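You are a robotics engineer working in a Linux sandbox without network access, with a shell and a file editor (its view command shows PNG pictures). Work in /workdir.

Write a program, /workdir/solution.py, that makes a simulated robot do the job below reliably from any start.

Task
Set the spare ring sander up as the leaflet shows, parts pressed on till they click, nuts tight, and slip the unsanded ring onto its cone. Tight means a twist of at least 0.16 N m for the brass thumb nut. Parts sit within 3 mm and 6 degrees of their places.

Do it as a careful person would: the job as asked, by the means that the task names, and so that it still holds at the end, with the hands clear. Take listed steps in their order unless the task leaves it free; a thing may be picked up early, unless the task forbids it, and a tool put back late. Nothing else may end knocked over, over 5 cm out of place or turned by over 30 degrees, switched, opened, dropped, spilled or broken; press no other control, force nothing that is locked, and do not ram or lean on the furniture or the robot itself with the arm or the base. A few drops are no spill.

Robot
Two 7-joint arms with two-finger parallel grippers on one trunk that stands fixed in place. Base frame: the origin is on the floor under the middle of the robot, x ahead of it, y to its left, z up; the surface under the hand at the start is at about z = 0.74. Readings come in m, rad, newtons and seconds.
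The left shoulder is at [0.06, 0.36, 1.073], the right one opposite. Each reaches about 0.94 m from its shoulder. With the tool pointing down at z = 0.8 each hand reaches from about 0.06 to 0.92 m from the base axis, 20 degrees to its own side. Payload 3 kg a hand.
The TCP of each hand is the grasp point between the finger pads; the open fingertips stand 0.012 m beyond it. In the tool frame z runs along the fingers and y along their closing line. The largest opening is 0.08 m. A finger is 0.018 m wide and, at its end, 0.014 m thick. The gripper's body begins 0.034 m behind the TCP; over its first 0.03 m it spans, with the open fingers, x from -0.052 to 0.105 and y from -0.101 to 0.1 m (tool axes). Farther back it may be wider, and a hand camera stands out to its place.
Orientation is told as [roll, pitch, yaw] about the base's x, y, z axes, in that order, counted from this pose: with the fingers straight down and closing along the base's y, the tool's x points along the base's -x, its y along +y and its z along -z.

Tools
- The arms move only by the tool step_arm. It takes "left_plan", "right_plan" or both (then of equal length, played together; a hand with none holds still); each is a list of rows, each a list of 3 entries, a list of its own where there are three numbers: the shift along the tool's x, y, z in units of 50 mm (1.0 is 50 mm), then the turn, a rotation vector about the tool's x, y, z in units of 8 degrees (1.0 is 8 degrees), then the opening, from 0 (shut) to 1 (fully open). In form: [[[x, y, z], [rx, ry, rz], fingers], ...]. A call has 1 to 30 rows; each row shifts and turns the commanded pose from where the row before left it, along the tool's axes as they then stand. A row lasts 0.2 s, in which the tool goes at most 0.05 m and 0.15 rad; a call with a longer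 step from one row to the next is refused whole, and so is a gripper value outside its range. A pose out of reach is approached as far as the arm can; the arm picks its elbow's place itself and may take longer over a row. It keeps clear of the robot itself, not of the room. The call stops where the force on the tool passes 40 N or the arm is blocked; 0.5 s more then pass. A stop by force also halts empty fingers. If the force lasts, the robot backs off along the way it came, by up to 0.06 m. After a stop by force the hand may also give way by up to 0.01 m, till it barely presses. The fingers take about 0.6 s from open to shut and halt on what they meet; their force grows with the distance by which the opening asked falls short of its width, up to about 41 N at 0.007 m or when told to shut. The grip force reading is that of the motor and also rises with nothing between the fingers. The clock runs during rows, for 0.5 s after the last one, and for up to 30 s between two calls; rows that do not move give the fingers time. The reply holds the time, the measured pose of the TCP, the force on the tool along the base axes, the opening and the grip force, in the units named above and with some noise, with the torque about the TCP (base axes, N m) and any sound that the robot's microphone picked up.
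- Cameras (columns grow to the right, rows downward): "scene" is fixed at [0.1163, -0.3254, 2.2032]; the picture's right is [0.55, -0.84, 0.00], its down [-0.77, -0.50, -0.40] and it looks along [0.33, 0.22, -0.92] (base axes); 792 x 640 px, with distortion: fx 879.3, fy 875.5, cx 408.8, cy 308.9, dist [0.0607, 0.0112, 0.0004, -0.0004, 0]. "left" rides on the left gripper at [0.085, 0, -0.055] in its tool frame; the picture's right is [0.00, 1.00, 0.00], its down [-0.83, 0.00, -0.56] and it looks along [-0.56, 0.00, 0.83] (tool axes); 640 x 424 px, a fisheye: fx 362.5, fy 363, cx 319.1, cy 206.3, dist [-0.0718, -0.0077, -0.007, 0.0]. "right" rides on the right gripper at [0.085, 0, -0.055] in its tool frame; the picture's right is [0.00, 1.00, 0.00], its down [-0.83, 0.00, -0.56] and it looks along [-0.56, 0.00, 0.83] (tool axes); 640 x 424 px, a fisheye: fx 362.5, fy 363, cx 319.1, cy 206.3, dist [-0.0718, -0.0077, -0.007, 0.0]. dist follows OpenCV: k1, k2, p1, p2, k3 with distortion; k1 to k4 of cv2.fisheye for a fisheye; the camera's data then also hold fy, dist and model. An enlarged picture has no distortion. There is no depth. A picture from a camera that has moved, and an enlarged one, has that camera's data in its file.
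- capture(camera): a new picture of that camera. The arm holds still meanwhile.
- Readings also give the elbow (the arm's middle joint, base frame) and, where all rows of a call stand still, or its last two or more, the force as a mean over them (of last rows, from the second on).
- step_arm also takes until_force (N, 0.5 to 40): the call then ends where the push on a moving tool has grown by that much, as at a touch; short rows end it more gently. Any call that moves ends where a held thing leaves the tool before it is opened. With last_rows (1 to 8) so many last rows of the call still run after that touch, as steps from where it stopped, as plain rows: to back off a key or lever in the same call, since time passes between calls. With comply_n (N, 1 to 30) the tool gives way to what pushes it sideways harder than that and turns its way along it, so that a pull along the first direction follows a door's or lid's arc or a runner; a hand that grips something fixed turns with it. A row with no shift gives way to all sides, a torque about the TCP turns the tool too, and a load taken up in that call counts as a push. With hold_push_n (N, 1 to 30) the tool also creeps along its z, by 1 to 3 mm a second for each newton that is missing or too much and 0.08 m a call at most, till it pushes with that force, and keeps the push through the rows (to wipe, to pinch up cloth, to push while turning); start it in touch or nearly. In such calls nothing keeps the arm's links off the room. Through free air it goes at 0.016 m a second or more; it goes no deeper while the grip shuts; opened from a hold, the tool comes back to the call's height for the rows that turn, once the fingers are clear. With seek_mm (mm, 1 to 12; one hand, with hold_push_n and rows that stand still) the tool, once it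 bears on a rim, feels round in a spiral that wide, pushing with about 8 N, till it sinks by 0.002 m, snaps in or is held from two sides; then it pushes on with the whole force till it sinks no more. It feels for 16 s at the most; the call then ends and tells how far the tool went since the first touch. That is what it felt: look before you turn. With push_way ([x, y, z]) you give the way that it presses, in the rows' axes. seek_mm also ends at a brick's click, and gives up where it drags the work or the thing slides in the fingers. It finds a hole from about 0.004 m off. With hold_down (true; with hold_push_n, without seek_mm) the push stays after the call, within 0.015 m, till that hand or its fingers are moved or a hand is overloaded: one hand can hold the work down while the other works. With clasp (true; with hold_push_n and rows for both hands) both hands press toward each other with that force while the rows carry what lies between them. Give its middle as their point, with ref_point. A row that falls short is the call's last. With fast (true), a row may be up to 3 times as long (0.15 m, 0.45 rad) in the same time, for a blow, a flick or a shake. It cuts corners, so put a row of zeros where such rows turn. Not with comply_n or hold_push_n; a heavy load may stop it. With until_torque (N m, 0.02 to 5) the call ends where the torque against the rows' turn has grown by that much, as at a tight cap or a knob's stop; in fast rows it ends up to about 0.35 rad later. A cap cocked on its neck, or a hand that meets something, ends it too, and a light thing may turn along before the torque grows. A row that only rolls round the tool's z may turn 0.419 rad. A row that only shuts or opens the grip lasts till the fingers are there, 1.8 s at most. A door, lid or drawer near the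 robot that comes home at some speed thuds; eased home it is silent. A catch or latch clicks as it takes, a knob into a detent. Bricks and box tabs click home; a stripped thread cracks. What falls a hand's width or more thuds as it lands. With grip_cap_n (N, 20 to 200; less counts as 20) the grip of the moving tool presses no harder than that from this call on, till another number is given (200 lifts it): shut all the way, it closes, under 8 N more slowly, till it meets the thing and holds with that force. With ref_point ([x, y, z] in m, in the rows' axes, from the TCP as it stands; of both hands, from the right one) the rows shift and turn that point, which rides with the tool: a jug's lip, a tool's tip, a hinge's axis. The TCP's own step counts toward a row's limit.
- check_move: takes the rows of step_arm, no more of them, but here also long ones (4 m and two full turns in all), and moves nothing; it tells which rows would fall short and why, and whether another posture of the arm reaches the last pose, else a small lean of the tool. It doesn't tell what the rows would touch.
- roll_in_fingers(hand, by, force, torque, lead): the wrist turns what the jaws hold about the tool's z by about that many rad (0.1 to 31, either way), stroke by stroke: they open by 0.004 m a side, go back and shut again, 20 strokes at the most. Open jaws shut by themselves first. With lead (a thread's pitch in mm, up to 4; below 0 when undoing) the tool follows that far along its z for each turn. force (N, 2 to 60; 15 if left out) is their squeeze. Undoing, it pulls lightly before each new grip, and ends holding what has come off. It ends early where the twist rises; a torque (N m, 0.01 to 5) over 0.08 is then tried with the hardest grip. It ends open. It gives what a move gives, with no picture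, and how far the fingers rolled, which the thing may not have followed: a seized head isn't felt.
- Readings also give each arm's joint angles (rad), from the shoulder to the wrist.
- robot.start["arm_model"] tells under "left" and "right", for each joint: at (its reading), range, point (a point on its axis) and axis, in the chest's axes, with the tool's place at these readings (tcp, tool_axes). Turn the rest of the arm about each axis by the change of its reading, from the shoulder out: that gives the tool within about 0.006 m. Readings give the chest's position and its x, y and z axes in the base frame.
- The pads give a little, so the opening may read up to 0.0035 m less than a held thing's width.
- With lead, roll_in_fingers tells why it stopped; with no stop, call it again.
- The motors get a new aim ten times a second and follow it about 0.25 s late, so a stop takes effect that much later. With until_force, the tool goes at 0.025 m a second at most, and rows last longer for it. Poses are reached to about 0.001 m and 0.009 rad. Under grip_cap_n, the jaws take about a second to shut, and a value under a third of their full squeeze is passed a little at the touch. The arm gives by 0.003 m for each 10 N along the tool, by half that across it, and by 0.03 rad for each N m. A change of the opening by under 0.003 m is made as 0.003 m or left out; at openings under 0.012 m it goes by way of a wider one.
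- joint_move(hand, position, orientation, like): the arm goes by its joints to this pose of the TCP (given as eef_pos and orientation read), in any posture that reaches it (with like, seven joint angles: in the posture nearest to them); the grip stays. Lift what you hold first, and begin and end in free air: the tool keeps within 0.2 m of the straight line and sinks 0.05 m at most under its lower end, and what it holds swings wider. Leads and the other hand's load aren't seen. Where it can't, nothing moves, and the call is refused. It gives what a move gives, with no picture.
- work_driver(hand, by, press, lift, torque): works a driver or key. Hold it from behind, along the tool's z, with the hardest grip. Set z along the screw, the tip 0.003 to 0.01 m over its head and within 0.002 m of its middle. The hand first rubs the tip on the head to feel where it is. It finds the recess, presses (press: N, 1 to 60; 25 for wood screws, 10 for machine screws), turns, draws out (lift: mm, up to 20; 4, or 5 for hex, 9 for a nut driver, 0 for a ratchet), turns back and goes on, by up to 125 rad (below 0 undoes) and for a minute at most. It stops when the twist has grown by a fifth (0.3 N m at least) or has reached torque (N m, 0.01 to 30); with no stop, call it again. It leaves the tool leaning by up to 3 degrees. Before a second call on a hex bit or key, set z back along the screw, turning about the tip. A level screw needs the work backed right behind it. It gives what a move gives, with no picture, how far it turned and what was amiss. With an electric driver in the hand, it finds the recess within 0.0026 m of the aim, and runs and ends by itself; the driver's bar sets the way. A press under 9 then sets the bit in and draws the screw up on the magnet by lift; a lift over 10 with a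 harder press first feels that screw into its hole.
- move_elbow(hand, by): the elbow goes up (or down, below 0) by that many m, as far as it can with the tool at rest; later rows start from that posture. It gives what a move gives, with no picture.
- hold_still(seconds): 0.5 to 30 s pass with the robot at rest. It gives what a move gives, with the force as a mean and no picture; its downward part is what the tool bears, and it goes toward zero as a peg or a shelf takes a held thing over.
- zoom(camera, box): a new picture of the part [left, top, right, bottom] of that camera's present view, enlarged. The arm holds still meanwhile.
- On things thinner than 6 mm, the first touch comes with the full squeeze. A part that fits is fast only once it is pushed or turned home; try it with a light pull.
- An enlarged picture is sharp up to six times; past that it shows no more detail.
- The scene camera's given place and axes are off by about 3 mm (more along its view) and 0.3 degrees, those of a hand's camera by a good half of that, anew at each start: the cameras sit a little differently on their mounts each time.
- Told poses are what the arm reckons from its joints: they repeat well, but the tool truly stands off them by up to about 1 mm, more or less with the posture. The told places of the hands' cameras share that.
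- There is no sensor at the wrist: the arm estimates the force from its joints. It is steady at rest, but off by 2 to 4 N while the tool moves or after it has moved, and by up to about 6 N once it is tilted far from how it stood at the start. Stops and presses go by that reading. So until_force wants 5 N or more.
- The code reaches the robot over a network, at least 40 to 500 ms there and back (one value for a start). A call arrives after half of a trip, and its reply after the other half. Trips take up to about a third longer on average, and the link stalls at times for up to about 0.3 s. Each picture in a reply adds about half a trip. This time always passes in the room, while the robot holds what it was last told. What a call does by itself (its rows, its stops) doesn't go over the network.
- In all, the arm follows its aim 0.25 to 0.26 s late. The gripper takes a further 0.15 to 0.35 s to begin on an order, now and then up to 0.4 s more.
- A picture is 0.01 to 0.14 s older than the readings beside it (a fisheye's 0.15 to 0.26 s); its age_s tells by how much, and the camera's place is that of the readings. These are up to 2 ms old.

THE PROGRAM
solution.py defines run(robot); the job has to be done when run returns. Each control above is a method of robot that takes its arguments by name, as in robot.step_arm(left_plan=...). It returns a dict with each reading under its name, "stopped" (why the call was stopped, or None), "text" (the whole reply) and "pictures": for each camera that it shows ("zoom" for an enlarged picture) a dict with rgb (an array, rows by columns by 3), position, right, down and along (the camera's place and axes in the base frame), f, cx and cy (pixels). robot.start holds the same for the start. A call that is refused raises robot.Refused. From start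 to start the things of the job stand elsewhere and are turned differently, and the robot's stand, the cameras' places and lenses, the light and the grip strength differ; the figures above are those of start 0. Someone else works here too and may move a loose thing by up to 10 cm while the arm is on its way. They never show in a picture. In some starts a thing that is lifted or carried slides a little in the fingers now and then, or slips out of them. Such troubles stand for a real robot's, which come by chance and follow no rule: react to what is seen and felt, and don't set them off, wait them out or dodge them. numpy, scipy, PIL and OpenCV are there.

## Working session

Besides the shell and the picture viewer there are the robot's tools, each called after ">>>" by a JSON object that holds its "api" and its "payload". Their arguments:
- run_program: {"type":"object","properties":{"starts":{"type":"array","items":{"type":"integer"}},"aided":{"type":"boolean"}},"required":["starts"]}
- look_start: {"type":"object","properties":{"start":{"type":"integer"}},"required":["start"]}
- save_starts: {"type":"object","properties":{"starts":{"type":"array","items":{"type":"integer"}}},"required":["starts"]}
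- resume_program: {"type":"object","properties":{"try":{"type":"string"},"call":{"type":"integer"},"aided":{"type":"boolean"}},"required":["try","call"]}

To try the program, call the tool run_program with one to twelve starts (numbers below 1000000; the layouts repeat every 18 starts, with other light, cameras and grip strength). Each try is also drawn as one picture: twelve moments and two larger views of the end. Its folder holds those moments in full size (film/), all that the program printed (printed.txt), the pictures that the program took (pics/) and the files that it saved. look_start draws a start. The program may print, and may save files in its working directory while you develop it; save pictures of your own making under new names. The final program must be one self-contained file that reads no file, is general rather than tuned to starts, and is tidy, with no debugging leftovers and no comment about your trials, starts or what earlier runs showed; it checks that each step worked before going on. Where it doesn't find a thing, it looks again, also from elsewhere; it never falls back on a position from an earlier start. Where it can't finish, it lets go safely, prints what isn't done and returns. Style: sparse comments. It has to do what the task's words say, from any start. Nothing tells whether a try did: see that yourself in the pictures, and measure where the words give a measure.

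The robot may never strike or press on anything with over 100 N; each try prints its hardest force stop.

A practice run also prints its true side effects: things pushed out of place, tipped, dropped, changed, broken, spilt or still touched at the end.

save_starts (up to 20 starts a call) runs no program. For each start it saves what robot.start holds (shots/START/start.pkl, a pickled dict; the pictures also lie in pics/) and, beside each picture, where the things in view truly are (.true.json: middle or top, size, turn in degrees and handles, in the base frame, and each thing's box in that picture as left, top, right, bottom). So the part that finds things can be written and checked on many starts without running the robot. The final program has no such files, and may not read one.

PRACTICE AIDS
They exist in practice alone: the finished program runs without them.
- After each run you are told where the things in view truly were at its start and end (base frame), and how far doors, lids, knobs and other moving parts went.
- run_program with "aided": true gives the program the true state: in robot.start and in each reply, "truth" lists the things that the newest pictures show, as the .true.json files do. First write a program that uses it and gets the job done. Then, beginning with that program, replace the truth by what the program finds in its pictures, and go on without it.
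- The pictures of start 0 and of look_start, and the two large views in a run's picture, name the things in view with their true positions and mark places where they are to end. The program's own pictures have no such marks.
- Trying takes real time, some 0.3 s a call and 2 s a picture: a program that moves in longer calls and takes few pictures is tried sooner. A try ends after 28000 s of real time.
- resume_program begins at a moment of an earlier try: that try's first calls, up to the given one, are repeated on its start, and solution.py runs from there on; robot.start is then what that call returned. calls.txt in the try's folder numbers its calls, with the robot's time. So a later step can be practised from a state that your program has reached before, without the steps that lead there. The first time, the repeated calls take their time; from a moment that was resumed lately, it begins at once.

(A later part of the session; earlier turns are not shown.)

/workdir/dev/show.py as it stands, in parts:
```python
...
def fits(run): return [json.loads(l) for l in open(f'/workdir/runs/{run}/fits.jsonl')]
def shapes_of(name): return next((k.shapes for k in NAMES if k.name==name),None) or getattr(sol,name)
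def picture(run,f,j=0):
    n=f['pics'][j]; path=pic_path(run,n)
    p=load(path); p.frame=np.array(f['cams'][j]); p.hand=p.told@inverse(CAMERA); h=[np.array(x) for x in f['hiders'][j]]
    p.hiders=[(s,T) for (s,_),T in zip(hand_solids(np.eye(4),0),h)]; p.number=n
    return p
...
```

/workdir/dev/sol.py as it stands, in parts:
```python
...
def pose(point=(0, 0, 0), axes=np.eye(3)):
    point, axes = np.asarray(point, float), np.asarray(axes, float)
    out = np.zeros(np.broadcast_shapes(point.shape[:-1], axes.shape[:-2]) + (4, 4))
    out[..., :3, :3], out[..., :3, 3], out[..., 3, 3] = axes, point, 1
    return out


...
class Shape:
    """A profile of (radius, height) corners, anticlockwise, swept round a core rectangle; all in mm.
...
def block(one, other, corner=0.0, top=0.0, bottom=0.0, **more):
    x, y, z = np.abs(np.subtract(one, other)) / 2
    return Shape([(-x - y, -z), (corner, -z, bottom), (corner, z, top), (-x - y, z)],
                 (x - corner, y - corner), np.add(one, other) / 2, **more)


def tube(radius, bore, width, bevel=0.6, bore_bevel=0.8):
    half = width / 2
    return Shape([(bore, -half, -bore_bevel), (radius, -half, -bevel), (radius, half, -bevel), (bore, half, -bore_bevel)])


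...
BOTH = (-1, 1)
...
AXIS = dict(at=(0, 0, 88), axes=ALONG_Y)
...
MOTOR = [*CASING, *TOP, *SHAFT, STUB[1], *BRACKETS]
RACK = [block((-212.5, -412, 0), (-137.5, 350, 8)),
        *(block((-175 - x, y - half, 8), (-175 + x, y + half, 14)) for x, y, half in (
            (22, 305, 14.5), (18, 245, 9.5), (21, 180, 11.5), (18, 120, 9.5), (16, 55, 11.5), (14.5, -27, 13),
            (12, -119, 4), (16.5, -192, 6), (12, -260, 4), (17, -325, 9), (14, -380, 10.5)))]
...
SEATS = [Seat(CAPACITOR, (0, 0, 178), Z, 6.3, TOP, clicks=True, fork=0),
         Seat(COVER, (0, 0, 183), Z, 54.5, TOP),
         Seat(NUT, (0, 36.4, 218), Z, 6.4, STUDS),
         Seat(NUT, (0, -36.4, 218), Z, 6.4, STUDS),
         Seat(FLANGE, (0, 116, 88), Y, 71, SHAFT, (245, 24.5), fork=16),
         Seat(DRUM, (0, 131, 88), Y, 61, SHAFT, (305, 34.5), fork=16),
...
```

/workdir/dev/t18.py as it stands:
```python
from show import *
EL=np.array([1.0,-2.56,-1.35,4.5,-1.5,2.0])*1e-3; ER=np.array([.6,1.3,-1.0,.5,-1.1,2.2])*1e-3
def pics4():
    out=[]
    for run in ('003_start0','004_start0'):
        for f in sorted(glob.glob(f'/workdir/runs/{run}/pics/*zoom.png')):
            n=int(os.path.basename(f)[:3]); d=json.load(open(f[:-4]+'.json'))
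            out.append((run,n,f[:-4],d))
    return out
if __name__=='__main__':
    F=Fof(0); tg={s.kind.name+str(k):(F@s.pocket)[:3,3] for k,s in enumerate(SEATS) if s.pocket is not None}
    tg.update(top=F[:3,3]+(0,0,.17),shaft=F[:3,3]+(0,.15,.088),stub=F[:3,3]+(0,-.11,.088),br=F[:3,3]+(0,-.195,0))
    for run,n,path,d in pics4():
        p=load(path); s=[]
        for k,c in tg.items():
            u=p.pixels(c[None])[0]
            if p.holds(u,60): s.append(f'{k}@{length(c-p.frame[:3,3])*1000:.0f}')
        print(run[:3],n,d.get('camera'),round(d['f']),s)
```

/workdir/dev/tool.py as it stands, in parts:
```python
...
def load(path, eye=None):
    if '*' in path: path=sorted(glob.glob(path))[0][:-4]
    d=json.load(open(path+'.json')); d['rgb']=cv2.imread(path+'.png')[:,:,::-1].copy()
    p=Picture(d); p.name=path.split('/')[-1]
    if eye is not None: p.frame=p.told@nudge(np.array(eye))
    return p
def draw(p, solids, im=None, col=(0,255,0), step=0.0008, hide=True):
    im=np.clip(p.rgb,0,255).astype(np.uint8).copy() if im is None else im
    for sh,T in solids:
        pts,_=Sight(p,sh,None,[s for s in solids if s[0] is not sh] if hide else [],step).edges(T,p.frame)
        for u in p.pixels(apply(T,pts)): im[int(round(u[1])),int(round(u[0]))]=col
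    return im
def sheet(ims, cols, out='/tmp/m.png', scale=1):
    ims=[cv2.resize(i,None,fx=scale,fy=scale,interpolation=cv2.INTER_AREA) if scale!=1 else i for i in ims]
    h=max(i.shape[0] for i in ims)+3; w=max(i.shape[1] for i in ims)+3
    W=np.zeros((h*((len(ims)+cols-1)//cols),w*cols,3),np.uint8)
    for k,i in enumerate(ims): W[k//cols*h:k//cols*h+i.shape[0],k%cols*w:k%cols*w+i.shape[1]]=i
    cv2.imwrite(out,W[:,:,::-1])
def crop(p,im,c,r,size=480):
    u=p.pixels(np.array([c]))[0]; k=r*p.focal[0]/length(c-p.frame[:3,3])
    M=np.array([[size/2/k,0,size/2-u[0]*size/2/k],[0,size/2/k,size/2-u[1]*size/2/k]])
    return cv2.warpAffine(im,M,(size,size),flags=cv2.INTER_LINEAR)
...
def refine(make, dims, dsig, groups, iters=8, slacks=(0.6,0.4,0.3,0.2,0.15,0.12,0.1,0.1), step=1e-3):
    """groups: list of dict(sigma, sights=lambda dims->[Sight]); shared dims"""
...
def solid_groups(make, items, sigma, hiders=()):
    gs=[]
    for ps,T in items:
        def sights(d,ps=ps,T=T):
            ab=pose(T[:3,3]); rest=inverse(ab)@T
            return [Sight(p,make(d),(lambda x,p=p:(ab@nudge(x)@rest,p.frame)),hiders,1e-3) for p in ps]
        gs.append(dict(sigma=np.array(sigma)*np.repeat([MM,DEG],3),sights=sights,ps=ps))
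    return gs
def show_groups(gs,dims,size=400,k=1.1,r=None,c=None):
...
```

```bash
cd /workdir && cat runs/011_start10/log.txt | cut -c1-200 | head -90
```

```text
12 eye left [1.20 0.30 4.00 0.90 -3.00 4.10] 0.98
30 eye right [-1.10 0.00 -0.10 1.60 -4.40 -0.30] 0.98
30 fit MOTOR [10 12 22] share 0.60 moved [30.2 -1.38 0.03] [0.00 0.00 -0.10] at [785.2 -1.38 740.0] -0.10
30 fit MOTOR [10 12 22] share 0.60 moved [-0.00 -0.01 0.03] [0.00 0.00 -0.00] at [785.2 -1.39 740.1] -0.10
30 fit LEAFLET_RIM [10 12 22] share 0.50 moved [-2.81 -21.0 0.00] [0.00 0.00 -0.25] at [875.4 -326.4 740.1] -3.25
30 fit LEAFLET_RIM [10 12 22] share 0.50 moved [-0.05 -0.02 0.00] [0.00 0.00 -0.01] at [875.3 -326.4 740.1] -3.26
45 fit TOP [24 26] share 0.47 moved [1.69 1.20 -0.42] [0.00 0.00 0.04] at [786.9 -0.18 739.6] -0.06
45 == find dust pan
45 spots None [[0.64 [597.9 -497.2]]]
60 local [[0.55 [599.9 -495.2]]]
60 fit dust pan [30] share 0.94 moved [-0.57 -1.63 -0.45] [0.00 0.00 -7.55] true-est [-1.30 -0.18 0.80]
60 == find capacitor
60 spots None [[0.22 [657.9 528.8]] [0.22 [657.9 528.8]] [0.20 [660.9 528.8]]]
81 spots [0.10 0.15] [[0.76 [876.9 69.8]] [0.76 [876.9 69.8]] [0.71 [873.9 72.8]]]
86 local [[0.75 [875.9 74.8]] [0.75 [875.9 74.8]] [0.74 [875.9 74.8]]]
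86 fit capacitor [37] share 0.59 moved [-2.16 -4.91 -0.11] [0.00 0.00 0.88] true-est [-0.70 2.10 -2.53]
86 fit capacitor [37] share 0.55 moved [-1.35 -5.11 0.02] [0.00 0.00 0.89] true-est [-1.52 2.29 -2.67]
86 fit capacitor [37] share 0.55 moved [1.26 -5.00 0.04] [0.00 0.00 0.80] true-est [-4.13 2.19 -6.69]
86 fit capacitor [37] share 0.55 moved [1.26 -5.00 0.05] [0.00 0.00 0.80] true-est [-4.13 2.19 -6.69]
86 fit capacitor [37] share 0.89 moved [-1.20 -2.35 -0.31] [0.00 0.00 0.87] true-est [-1.66 -0.46 0.66]
86 fit capacitor [37] share 0.89 moved [-1.20 -2.35 -0.31] [0.00 0.00 0.87] true-est [-1.66 -0.46 0.66]
86 == find capacitor cover
86 spots None [[0.54 [792.9 390.8]] [0.54 [792.9 390.8]] [0.49 [795.9 387.8]]]
101 local [[0.42 [794.9 392.8]] [0.42 [794.9 392.8]] [0.41 [797.9 389.8]]]
101 fit capacitor cover [42] share 0.60 moved [-1.11 -1.30 0.46] [0.00 0.00 -3.68] true-est [1.24 0.49 -0.11]
101 fit capacitor cover [42] share 0.34 moved [-4.09 -1.71 0.02] [0.00 0.00 -3.76] true-est [4.22 0.89 0.34]
101 fit capacitor cover [42] share 0.30 moved [-4.61 2.27 -0.23] [0.00 0.00 -3.81] true-est [1.74 -0.09 -1.81]
101 fit capacitor cover [42] share 0.32 moved [-3.35 0.84 -0.16] [0.00 0.00 -3.80] true-est [0.48 1.34 -1.88]
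101 == find thumb nut
101 spots None [[0.80 [732.9 -98.2]] [0.80 [732.9 -98.2]] [0.78 [732.9 -98.2]]]
109 local [[0.77 [734.9 -96.2]] [0.77 [734.9 -96.2]] [0.76 [734.9 -96.2]]]
109 fit thumb nut [45] share 0.50 moved [-1.11 -0.25 0.07] [0.00 0.00 -0.00] true-est [2.24 0.43 0.29]
109 fit thumb nut [45] share 0.36 moved [3.37 1.49 0.06] [0.00 0.00 0.00] true-est [-2.24 -1.30 0.30]
109 fit thumb nut [45] share 0.39 moved [1.13 -1.28 -0.03] [0.00 0.00 -2.76] true-est [0.00 1.46 -2.43]
114 local [[0.81 [815.9 167.8]] [0.81 [815.9 167.8]] [0.79 [812.9 167.8]]]
114 fit thumb nut [48] share 0.52 moved [-2.34 0.85 0.20] [0.00 0.00 -0.00] true-est [1.47 0.34 0.16]
114 fit thumb nut [48] share 0.37 moved [0.59 0.62 0.01] [0.00 0.00 0.00] true-est [-1.46 0.57 0.35]
114 fit thumb nut [48] share 0.31 moved [-1.16 0.13 0.01] [0.00 0.00 1.54] true-est [3.29 1.05 -2.47]
114 == find thumb nut
114 spots None [[0.80 [732.9 -98.2]] [0.80 [732.9 -98.2]] [0.78 [732.9 -98.2]]]
120 local [[0.78 [734.9 -96.2]] [0.78 [734.9 -96.2]] [0.77 [734.9 -96.2]]]
120 fit thumb nut [51] share 0.44 moved [0.15 -0.00 0.11] [0.00 0.00 0.00] true-est [0.98 0.19 0.25]
120 fit thumb nut [51] share 0.36 moved [3.06 0.11 0.08] [0.00 0.00 0.00] true-est [-1.93 0.07 0.28]
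120 fit thumb nut [51] share 0.37 moved [1.47 -1.23 -0.07] [0.00 0.00 -2.13] true-est [-0.34 1.42 -2.39]
126 spots [0.10 0.15] [[0.80 [732.9 -98.2]] [0.80 [732.9 -98.2]] [0.78 [732.9 -98.2]]]
133 spots [0.10 0.40] [[0.80 [732.9 -98.2]] [0.80 [732.9 -98.2]] [0.78 [732.9 -98.2]]]
138 spots [-0.10 0.40] [[0.80 [732.9 -98.2]] [0.80 [732.9 -98.2]] [0.78 [732.9 -98.2]]]
143 spots [-0.30 0.25] [[0.80 [732.9 -98.2]] [0.80 [732.9 -98.2]] [0.78 [732.9 -98.2]]]
148 spots [-0.30 -0.05] [[0.77 [735.9 -98.2]] [0.77 [735.9 -98.2]] [0.77 [732.9 -98.2]]]
155 spots [-0.30 -0.35] [[0.77 [735.9 -98.2]] [0.77 [735.9 -98.2]] [0.76 [732.9 -98.2]]]
168 spots [-0.05 -0.50] [[0.77 [735.9 -98.2]] [0.77 [735.9 -98.2]] [0.76 [732.9 -98.2]]]
174 spots [-0.05 -0.22] [[0.78 [735.9 -95.2]] [0.78 [735.9 -95.2]] [0.76 [732.9 -98.2]]]
184 spots [0.16 -0.05] [[0.78 [735.9 -95.2]] [0.78 [735.9 -95.2]] [0.76 [732.9 -98.2]]]
190 spots [-0.08 0.15] [[0.78 [735.9 -95.2]] [0.78 [735.9 -95.2]] [0.76 [732.9 -98.2]]]
```

```bash
cd /workdir/dev && rm -f /tmp/m.png && S=480 C=3 STEP=0.0005 python3 show.py 011_start10 45 48 51 42 && cat > /tmp/a.py <<'E'
from show import *
ims=[]
for run,n in (('011_start10',48),('011_start10',45),('011_start10',42)):
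    f=max([f for f in fits(run) if n in f['pics']],key=lambda f:f['share']); p=picture(run,f); T=np.array(f['frame']); r=.018 if 'nut' in f['name'] else .065
    raw=np.clip(p.rgb,0,255).astype(np.uint8)
    ims+= [crop(p,raw,T[:3,3],r,500), crop(p,draw(p,[(shapes_of(f['name']),T)],step=.0005),T[:3,3],r,500)]
sheet(ims[::2]+ims[1::2],3)
E
cp /tmp/a.py ./a.py && python3 a.py
```

```text
(no output)
```

View /tmp/m.png

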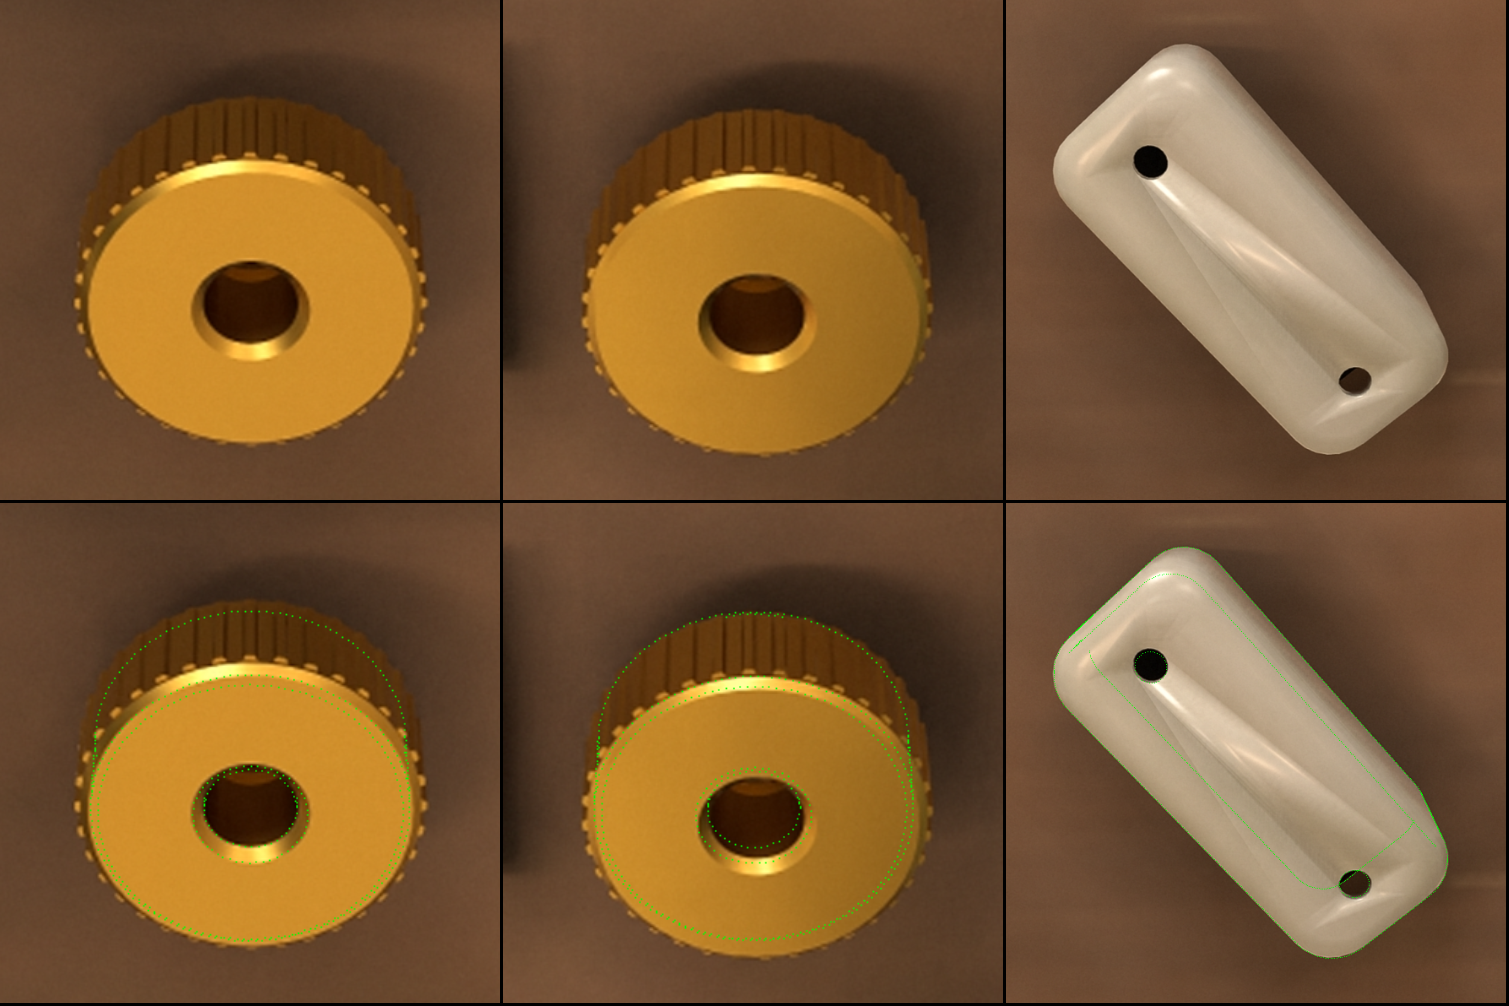

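```bash
cd /workdir/dev && python3 -c "
from tool import *
import collections
S=collections.defaultdict(lambda: collections.defaultdict(list))
for n in range(18):
    seen=set()
    for cam in ('scene','left','right'):
        for t in json.load(open(f'/workdir/shots/{n}/pics/000_{cam}.true.json'))['things']:
            key=(t['name'],tuple(t['size']))
            if key in seen: continue
            seen.add(key); S[t['name']][tuple(round(1000*x) for x in t['size'])].append(n)
for k,v in S.items(): print(k,dict(v))
"; grep gripped ../runs/011_start*/log.txt
```

```text
blue dust pan {(140, 110, 36): [0, 1, 2, 3, 4, 5, 6, 7, 8, 9, 10, 11, 12, 13, 14, 15, 16, 17]}
unsanded ring {(22, 22, 12): [0, 1, 2, 3, 4, 5, 6, 7, 8, 9, 10, 11, 12, 13, 14, 15, 16, 17]}
steel flange {(33, 33, 10): [0, 1, 2, 3, 4, 5, 6, 7, 8, 9, 10, 11, 12, 13, 14, 15, 16, 17]}
emery drum {(53, 53, 20): [0, 1, 2, 3, 4, 5, 6, 7, 8, 9, 10, 11, 12, 13, 14, 15, 16, 17]}
hard felt wheel {(47, 47, 14): [0, 1, 2, 3, 4, 5, 6, 7, 8, 9, 10, 11, 12, 13, 14, 15, 16, 17]}
capacitor cover {(108, 47, 42): [0, 1, 2, 3, 4, 5, 6, 7, 8, 9, 10, 11, 12, 13, 14, 15, 16, 17]}
steel taper {(23, 23, 135): [0, 1, 2, 3, 4, 5, 6, 7, 8, 9, 10, 11, 12, 13, 14, 15, 16, 17]}
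sandpaper cone {(27, 27, 110): [0, 1, 2, 3, 4, 5, 6, 7, 8, 9, 10, 11, 12, 13, 14, 15, 16, 17]}
brass clamp ring {(28, 28, 9): [0, 1, 2, 3, 4, 5, 6, 7, 8, 9, 10, 11, 12, 13, 14, 15, 16, 17]}
black locking collar {(26, 26, 14): [0, 1, 2, 3, 4, 5, 6, 7, 8, 9, 10, 11, 12, 13, 14, 15, 16, 17]}
black capacitor {(40, 26, 32): [0, 1, 3, 4, 5, 6, 7, 8, 9, 10, 11, 12, 13, 14, 15, 16, 17]}
brass thumb nut {(23, 23, 16): [0, 1, 2, 3, 4, 5, 6, 7, 8, 9, 10, 11, 12, 13, 14, 15, 16, 17]}
leaflet {(420, 193, 265): [4, 9, 14]}
../runs/011_start0/log.txt:102 gripped 32.7 for 33.0
../runs/011_start0/log.txt:196 gripped 32.9 for 33.0
../runs/011_start0/log.txt:222 gripped 32.7 for 33.0
../runs/011_start0/log.txt:248 gripped 52.4 for 53.0
../runs/011_start0/log.txt:275 gripped 52.4 for 53.0
../runs/011_start0/log.txt:304 gripped 52.9 for 53.0
../runs/011_start0/log.txt:331 gripped 32.7 for 33.0
../runs/011_start0/log.txt:361 gripped 32.7 for 33.0
../runs/011_start0/log.txt:389 gripped 32.7 for 33.0
../runs/011_start7/log.txt:90 gripped 32.4 for 33.0
../runs/011_start7/log.txt:111 gripped 32.7 for 33.0
../runs/011_start7/log.txt:130 gripped 32.7 for 33.0
../runs/011_start7/log.txt:151 gripped 52.4 for 53.0
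../runs/011_start7/log.txt:174 gripped 52.4 for 53.0
../runs/011_start7/log.txt:197 gripped 52.4 for 53.0
../runs/011_start7/log.txt:222 gripped 32.7 for 33.0
../runs/011_start7/log.txt:247 gripped 32.9 for 33.0
../runs/011_start7/log.txt:271 gripped 32.9 for 33.0
```

```bash
cd /workdir/dev && cat > t19.py <<'E'
"""truth-constrained refinement of part dims"""
from t18 import *
F0=Fof(0)
def q4(n): return load(f'/workdir/runs/004_start0/pics/{n:03d}_zoom', EL if n<56 else ER)
def pocket(k): 
    T=F0@SEATS[k].pocket; return T
def logged(runs,name,inhand=None,minshare=.45):
    out=[]
    for run in runs:
        seen=set()
        for f in sorted(fits(run),key=lambda f:-f['share']):
            if f['name']==name and f['true'] and f['pics'][0] not in seen and f['share']>minshare and (inhand is None or inhand==(f['sigma'][1]==.2)):
                seen.add(f['pics'][0]); T=np.array(f['frame']); T[:3,3]=f['true']; out.append(([picture(run,f)],T))
    return out
R11=('011_start0','011_start7','011_start10')
if __name__=='__main__':
    for name,k,nums,d0 in (('flange',4,[23,33],[17,6.3,10,.6,.8]),('flange',7,[28,35,40],[17,6.3,10,.6,.8]),('emery drum',5,[21,33],[27,6.3,20,.6,.8]),('felt wheel',6,[25,35],[24,6.3,14,.6,.8]),('locking collar',8,[30,37,42],[13.3,6.3,14,.6,.8]),('clamp ring',12,[70,73],[14,11.34,8.85,.55,.5]),('unsanded ring',13,[70,75],[11,9.57,11.95,.32,.33])):
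        make=lambda d:[tube(*d)]
        items=[([q4(n)],pocket(k)) for n in nums]
        gs=solid_groups(make,items,(1.5,1.5,.4,1,1,1),[(RACK,F0)])
        print(name,end=' '); d=refine(make,d0,[.5,.3,.3,.3,.3],gs); print([ (g['x'][:3]*1000).round(1).tolist()+[round(g['q'],2)] for g in gs])
    for name,d0 in (('flange',[17,6.3,10,.6,.8]),('emery drum',[27,6.3,20,.6,.8])):
      for inhand in (True,False):
        items=logged(R11,name,inhand,.6)[:10]
        gs=solid_groups(make,items,(.7,.7,.4,1,1,1))
        print(name,inhand,len(items),end=' '); d=refine(make,d0,[.5,.3,.3,.3,.3],gs); print([ (g['x'][:3]*1000).round(1).tolist() for g in gs])
E
time python3 t19.py
```

```text
flange dims [16.95, 6.35, 10.07, 0.6, 0.81] met 0.829
[[0.8, -0.8, 0.2, 0.92], [0.4, -0.8, -0.1, 0.79]]
flange dims [16.95, 6.34, 10.07, 0.61, 0.82] met 0.819
[[0.4, -0.7, 0.1, 0.89], [0.1, 0.0, -0.0, 0.79], [0.0, 0.0, 0.0, 0.0]]
emery drum dims [26.88, 6.33, 19.95, 0.6, 0.81] met 0.806
[[0.5, -0.5, -0.0, 0.91], [0.0, -0.9, -0.0, 0.77]]
felt wheel dims [23.94, 6.34, 14.03, 0.62, 0.8] met 0.794
[[0.6, -0.3, 0.1, 0.9], [-0.2, -0.1, -0.1, 0.74]]
locking collar dims [12.93, 6.21, 14.01, 0.62, 0.81] met 0.818
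[[0.6, -0.1, 0.1, 0.7], [-0.6, -0.5, 0.1, 0.86], [0.5, -0.9, -0.3, 0.66]]
clamp ring dims [14.32, 11.53, 8.99, 0.59, 0.46] met 0.765
[[-1.0, -0.1, 0.1, 0.79], [0.1, -0.9, -0.1, 0.77]]
unsanded ring dims [11.18, 9.67, 12.08, 0.33, 0.35] met 0.809
[[-0.9, 0.1, 0.1, 0.8], [-0.3, -1.1, -0.1, 0.88]]
flange True 3 dims [16.94, 6.33, 9.92, 0.61, 0.82] met 0.818
[[0.5, 0.5, -0.4], [1.2, 0.6, -0.4], [1.0, 0.7, -0.7]]
flange False 10 dims [16.94, 6.33, 10.07, 0.62, 0.83] met 0.825
[[0.5, 0.2, -0.5], [0.8, 0.3, -0.1], [0.9, -0.2, -0.0], [0.7, 0.6, -0.3], [0.7, 0.5, -0.1], [0.4, 0.4, 0.1], [0.3, 0.3, -0.0], [0.5, -0.2, 0.2], [0.4, -0.4, 0.0], [0.2, -0.0, -0.0]]
emery drum True 0 Traceback (most recent call last):
  File "/workdir/dev/t19.py", line 26, in <module>
    print(name,inhand,len(items),end=' '); d=refine(make,d0,[.5,.3,.3,.3,.3],gs); print([ (g['x'][:3]*1000).round(1).tolist() for g in gs])
                                             ~~~~~~^^^^^^^^^^^^^^^^^^^^^^^^^^^^^
  File "/workdir/dev/tool.py", line 63, in refine
    sg=np.maximum(np.r_[dsig,np.concatenate([g['sigma'] for g in groups])],1e-9); cur=np.r_[dims-d0,np.concatenate([g['x'] for g in groups])]
                             ~~~~~~~~~~~~~~^^^^^^^^^^^^^^^^^^^^^^^^^^^^^^
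ValueError: need at least one array to concatenate

real	0m16.125s
user	0m17.899s
sys	0m0.789s
```

```bash
cd /workdir/dev && cat > t20.py <<'E'
from t19 import *
make=lambda d:[Shape([(d[1],-8),(d[5],-8),(d[5],d[2]),(d[0],d[2],-d[6]),(d[0],8,-d[3]),(d[1],8,-d[4])])]
items=[(ps,pose(T[:3,3])) for ps,T in logged(R11,'thumb nut',False,.43)]
print(len(items))
gs=solid_groups(make,items,(1,1,.3,0,0,0))
d=refine(make,[11.9,3.25,-1.6,.6,.8,5.3,.3],[.3,.3,1,.3,.3,0,.2],gs); print([ (g['x'][:3]*1000).round(1).tolist()+[round(g['q'],2)] for g in gs])
sheet(show_groups(gs,d,480,r=.017)[:6],3)
E
rm -f /tmp/m.png; python3 t20.py
```

```text
7
dims [12.01, 3.3, -1.3, 0.63, 0.86, 5.3, 0.08] met 0.79
[[0.4, -0.4, -0.0, 0.83], [0.3, -0.7, 0.0, 0.79], [0.0, 0.0, -0.0, 0.88], [0.6, 0.5, 0.0, 0.85], [-1.6, -0.3, -0.1, 0.91], [-1.4, -0.2, -0.1, 0.84], [-1.2, -0.2, -0.1, 0.85]]
```

View /tmp/m.png

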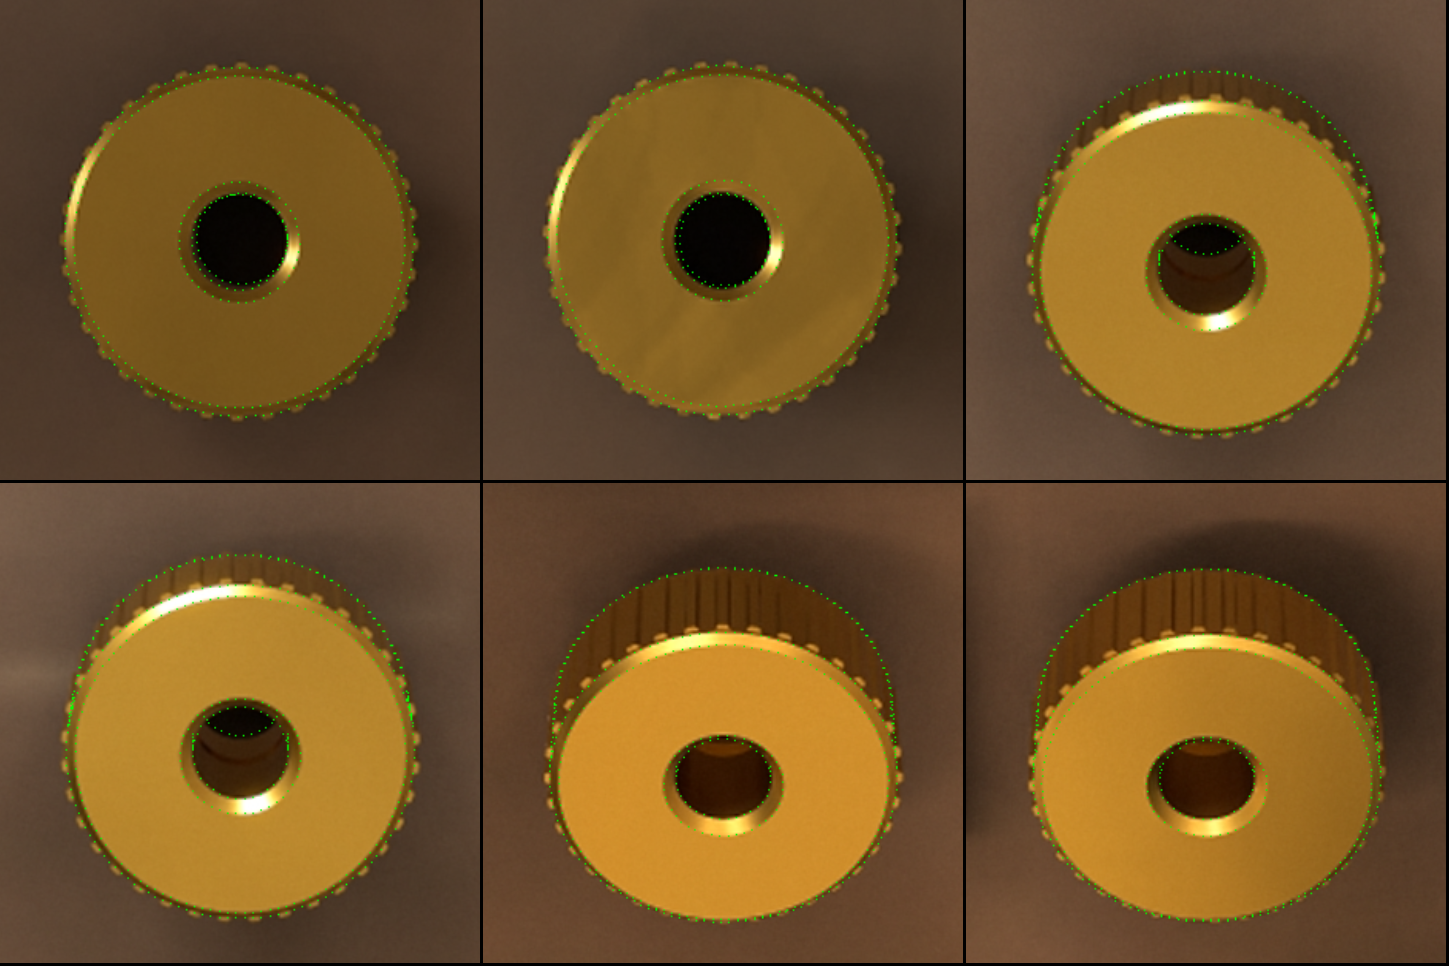

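```bash
cd /workdir/dev && cat > t21.py <<'E'
from t19 import *
ims=[]
def taper(d): return [Shape([(d[0],-67.5,-0.5),(d[1],-67.5,-0.5),(d[1],-45),(d[1],d[2],2),(d[3],d[4]),(0,d[4]),(0,-43),(d[0],-43)])]
def cone(d): return [Shape([(d[0],-55),(d[1],-55),(d[2],d[3]),(d[4],d[3]),(d[4],d[5]),(d[6],d[5]),(d[7],d[8]),(0,d[8]),(0,52),(1.6,52)])]
for name,k,nums,mk,d0,ds in (('taper',10,[65],taper,[8,10.84,-37.8,1.43,67.5],[.3,.5,1,.3,.5]),('cone',11,[68],cone,[11.36,13,11.9,-42.4,13.9,-37,11.4,3.06,55],[.3,.4,.4,.5,.4,.5,.4,.3,.5])):
    items=[([q4(n)],pocket(k)) for n in nums]
    gs=solid_groups(mk,items,(1.5,1.5,.4,1.5,1,1),[(RACK,F0)])
    print(name,end=' '); d=refine(mk,d0,ds,gs); print([ (g['x']*1000).round(1).tolist()+[round(g['q'],2)] for g in gs])
    ims+=show_groups(gs,d,None)
sheet(ims,2,scale=1.15)
E
rm -f /tmp/m.png; python3 t21.py
```

```text
taper dims [8.0, 10.74, -37.49, 1.41, 67.13] met 0.622
[[-0.4, -1.3, -0.1, 10.7, 0.0, -4.9, 0.69]]
cone dims [11.36, 12.98, 11.91, -42.42, 13.9, -36.98, 11.39, 3.07, 54.94] met 0.783
[[-0.8, -0.2, -0.0, 2.0, -0.0, 2.3, 0.8]]
```

View /tmp/m.png

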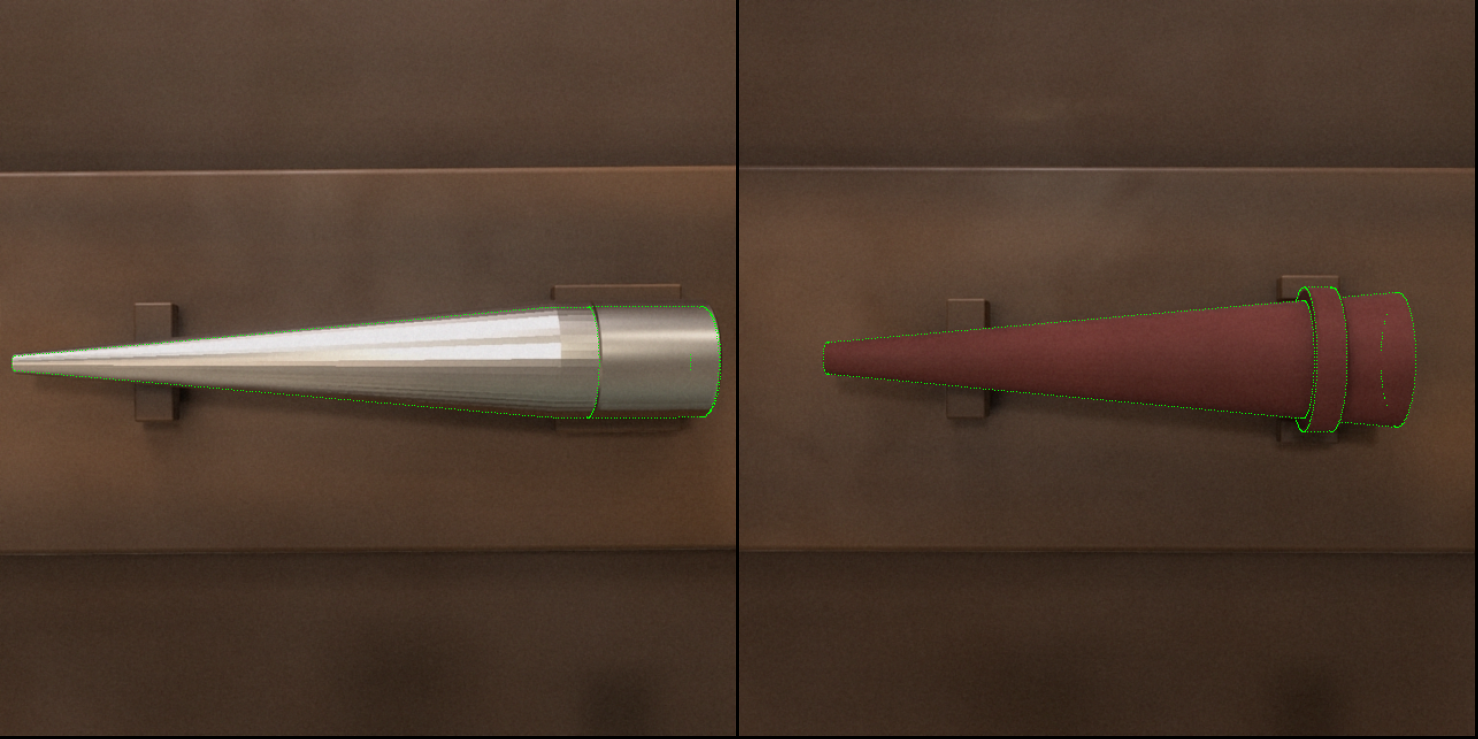

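```bash
cd /workdir/dev && cat > t22.py <<'E'
from t19 import *
import sol
def site_items(runs,name):
    out=[]
    for run in runs:
        n=int(run.split('start')[1])
        for f in fits(run):
            if f['name']==name: out.append(([picture(run,f,j) for j in range(len(f['pics']))],Fof(n)))
    return out
def top(d):
    STUDS=[Shape([(0,162),(d[0],162),(d[0],d[1],-0.8),(0,d[1])],at=(0,d[2]*s,0)) for s in BOTH]
    return [block((-d[3],-d[4],140),(d[3],d[4],d[5]),1,1),Shape([(0,d[5]),(3,d[5]),(3,d[6],0.8),(0,d[6],0.8)],(d[7],d[8])),*(block((-d[9],d[10]*s,161),(d[9],d[11]*s,d[5]+.2)) for s in BOTH),*STUDS]
def shaft(d): return [Shape([(0,-94.7),(d[0],-94.7,1.5),(d[0],d[1],1.5),(0,d[1])],**AXIS),Shape([(0,d[1]),(d[2],d[1]),(d[2],d[3],-d[7]),(d[4],d[3]),(d[4],d[5],-d[6]),(0,d[5])],**AXIS)]
def stub(d): return [Shape([(0,-d[1]),(d[0],-d[1],1.5),(d[0],94.7,1.5),(0,94.7)],**AXIS),Shape([(0,-d[3]),(d[2],-d[3],-d[4]),(d[2],-d[1]),(0,-d[1])],**AXIS)]
def brackets(d): return [block((d[0]*s,d[1]*t-195,0),c,.5,.5) for s in BOTH for t in BOTH for c in ((d[2]*s,d[3]*t-195,d[6]),(d[4]*s,d[5]*t-195,d[6]))]
if __name__=='__main__':
  ims=[]
  for name,nums,mk,d0,ds in (('TOP',[3,6,8,11],top,[2.95,216.4,36.4,25,56.7,162,168.3,13.4,20.3,2.85,7.15,12.85],[.2,1,.3,.5,.5,.3,.5,.3,.3,.3,.3,.3]),
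     ('SHAFT',[16,18],shaft,[26.4,94.7,11,111,5.9,182,2,.6],[.5,.5,.3,.3,.2,.7,.3,.2]),('STUB',[58,60],stub,[26.4,94.7,8,120.8,1.25],[.5,.5,.3,1,.3]),('BRACKETS',[63],brackets,[64.1,72.7,58.1,52,39.5,78.7,8.3],[.5]*7)):
    items=[([q4(n) for n in nums],F0)]+site_items(R11,name)
    for ps,T in items:
        for p in ps: p.hiders=getattr(p,'hiders',[])
    rest=[s for s in MOTOR if s not in getattr(sol,name)]
    gs=sum((solid_groups(mk,[it],(1,1,.5,0,0,.05),[(rest,it[1])]) for it in items),[])
    print(name,end=' '); d=refine(mk,d0,ds,gs); print([ (g['x'][:3]*1000).round(1).tolist()+[round(g['q'],2)] for g in gs])
    ims+=show_groups(gs[:2],d,None)[-2:]
  sheet(ims,4,scale=.72)
E
rm -f /tmp/m.png; python3 t22.py
```

```text
TOP dims [2.95, 216.76, 36.47, 25.0, 57.04, 161.75, 168.33, 13.66, 20.21, 3.03, 7.54, 12.61] met 0.514
[[0.2, -0.7, 0.5, 0.5], [0.7, -0.6, -1.1, 0.61], [1.5, 0.3, -0.1, 0.57], [0.3, -0.1, -0.8, 0.46]]
SHAFT dims [26.39, 94.74, 10.98, 110.81, 5.96, 182.91, 2.04, 0.02] met 0.709
[[0.9, -0.2, 0.6, 0.7], [1.0, -0.2, -0.1, 0.62], [0.5, 0.3, -0.6, 0.58]]
STUB dims [26.44, 94.67, 8.02, 121.06, 1.25] met 0.628
[[-0.4, -0.2, -1.5, 0.71]]
BRACKETS dims [64.07, 73.02, 57.64, 51.72, 39.28, 79.1, 7.58] met 0.648
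[[-1.5, -0.3, -0.2, 0.62]]
```

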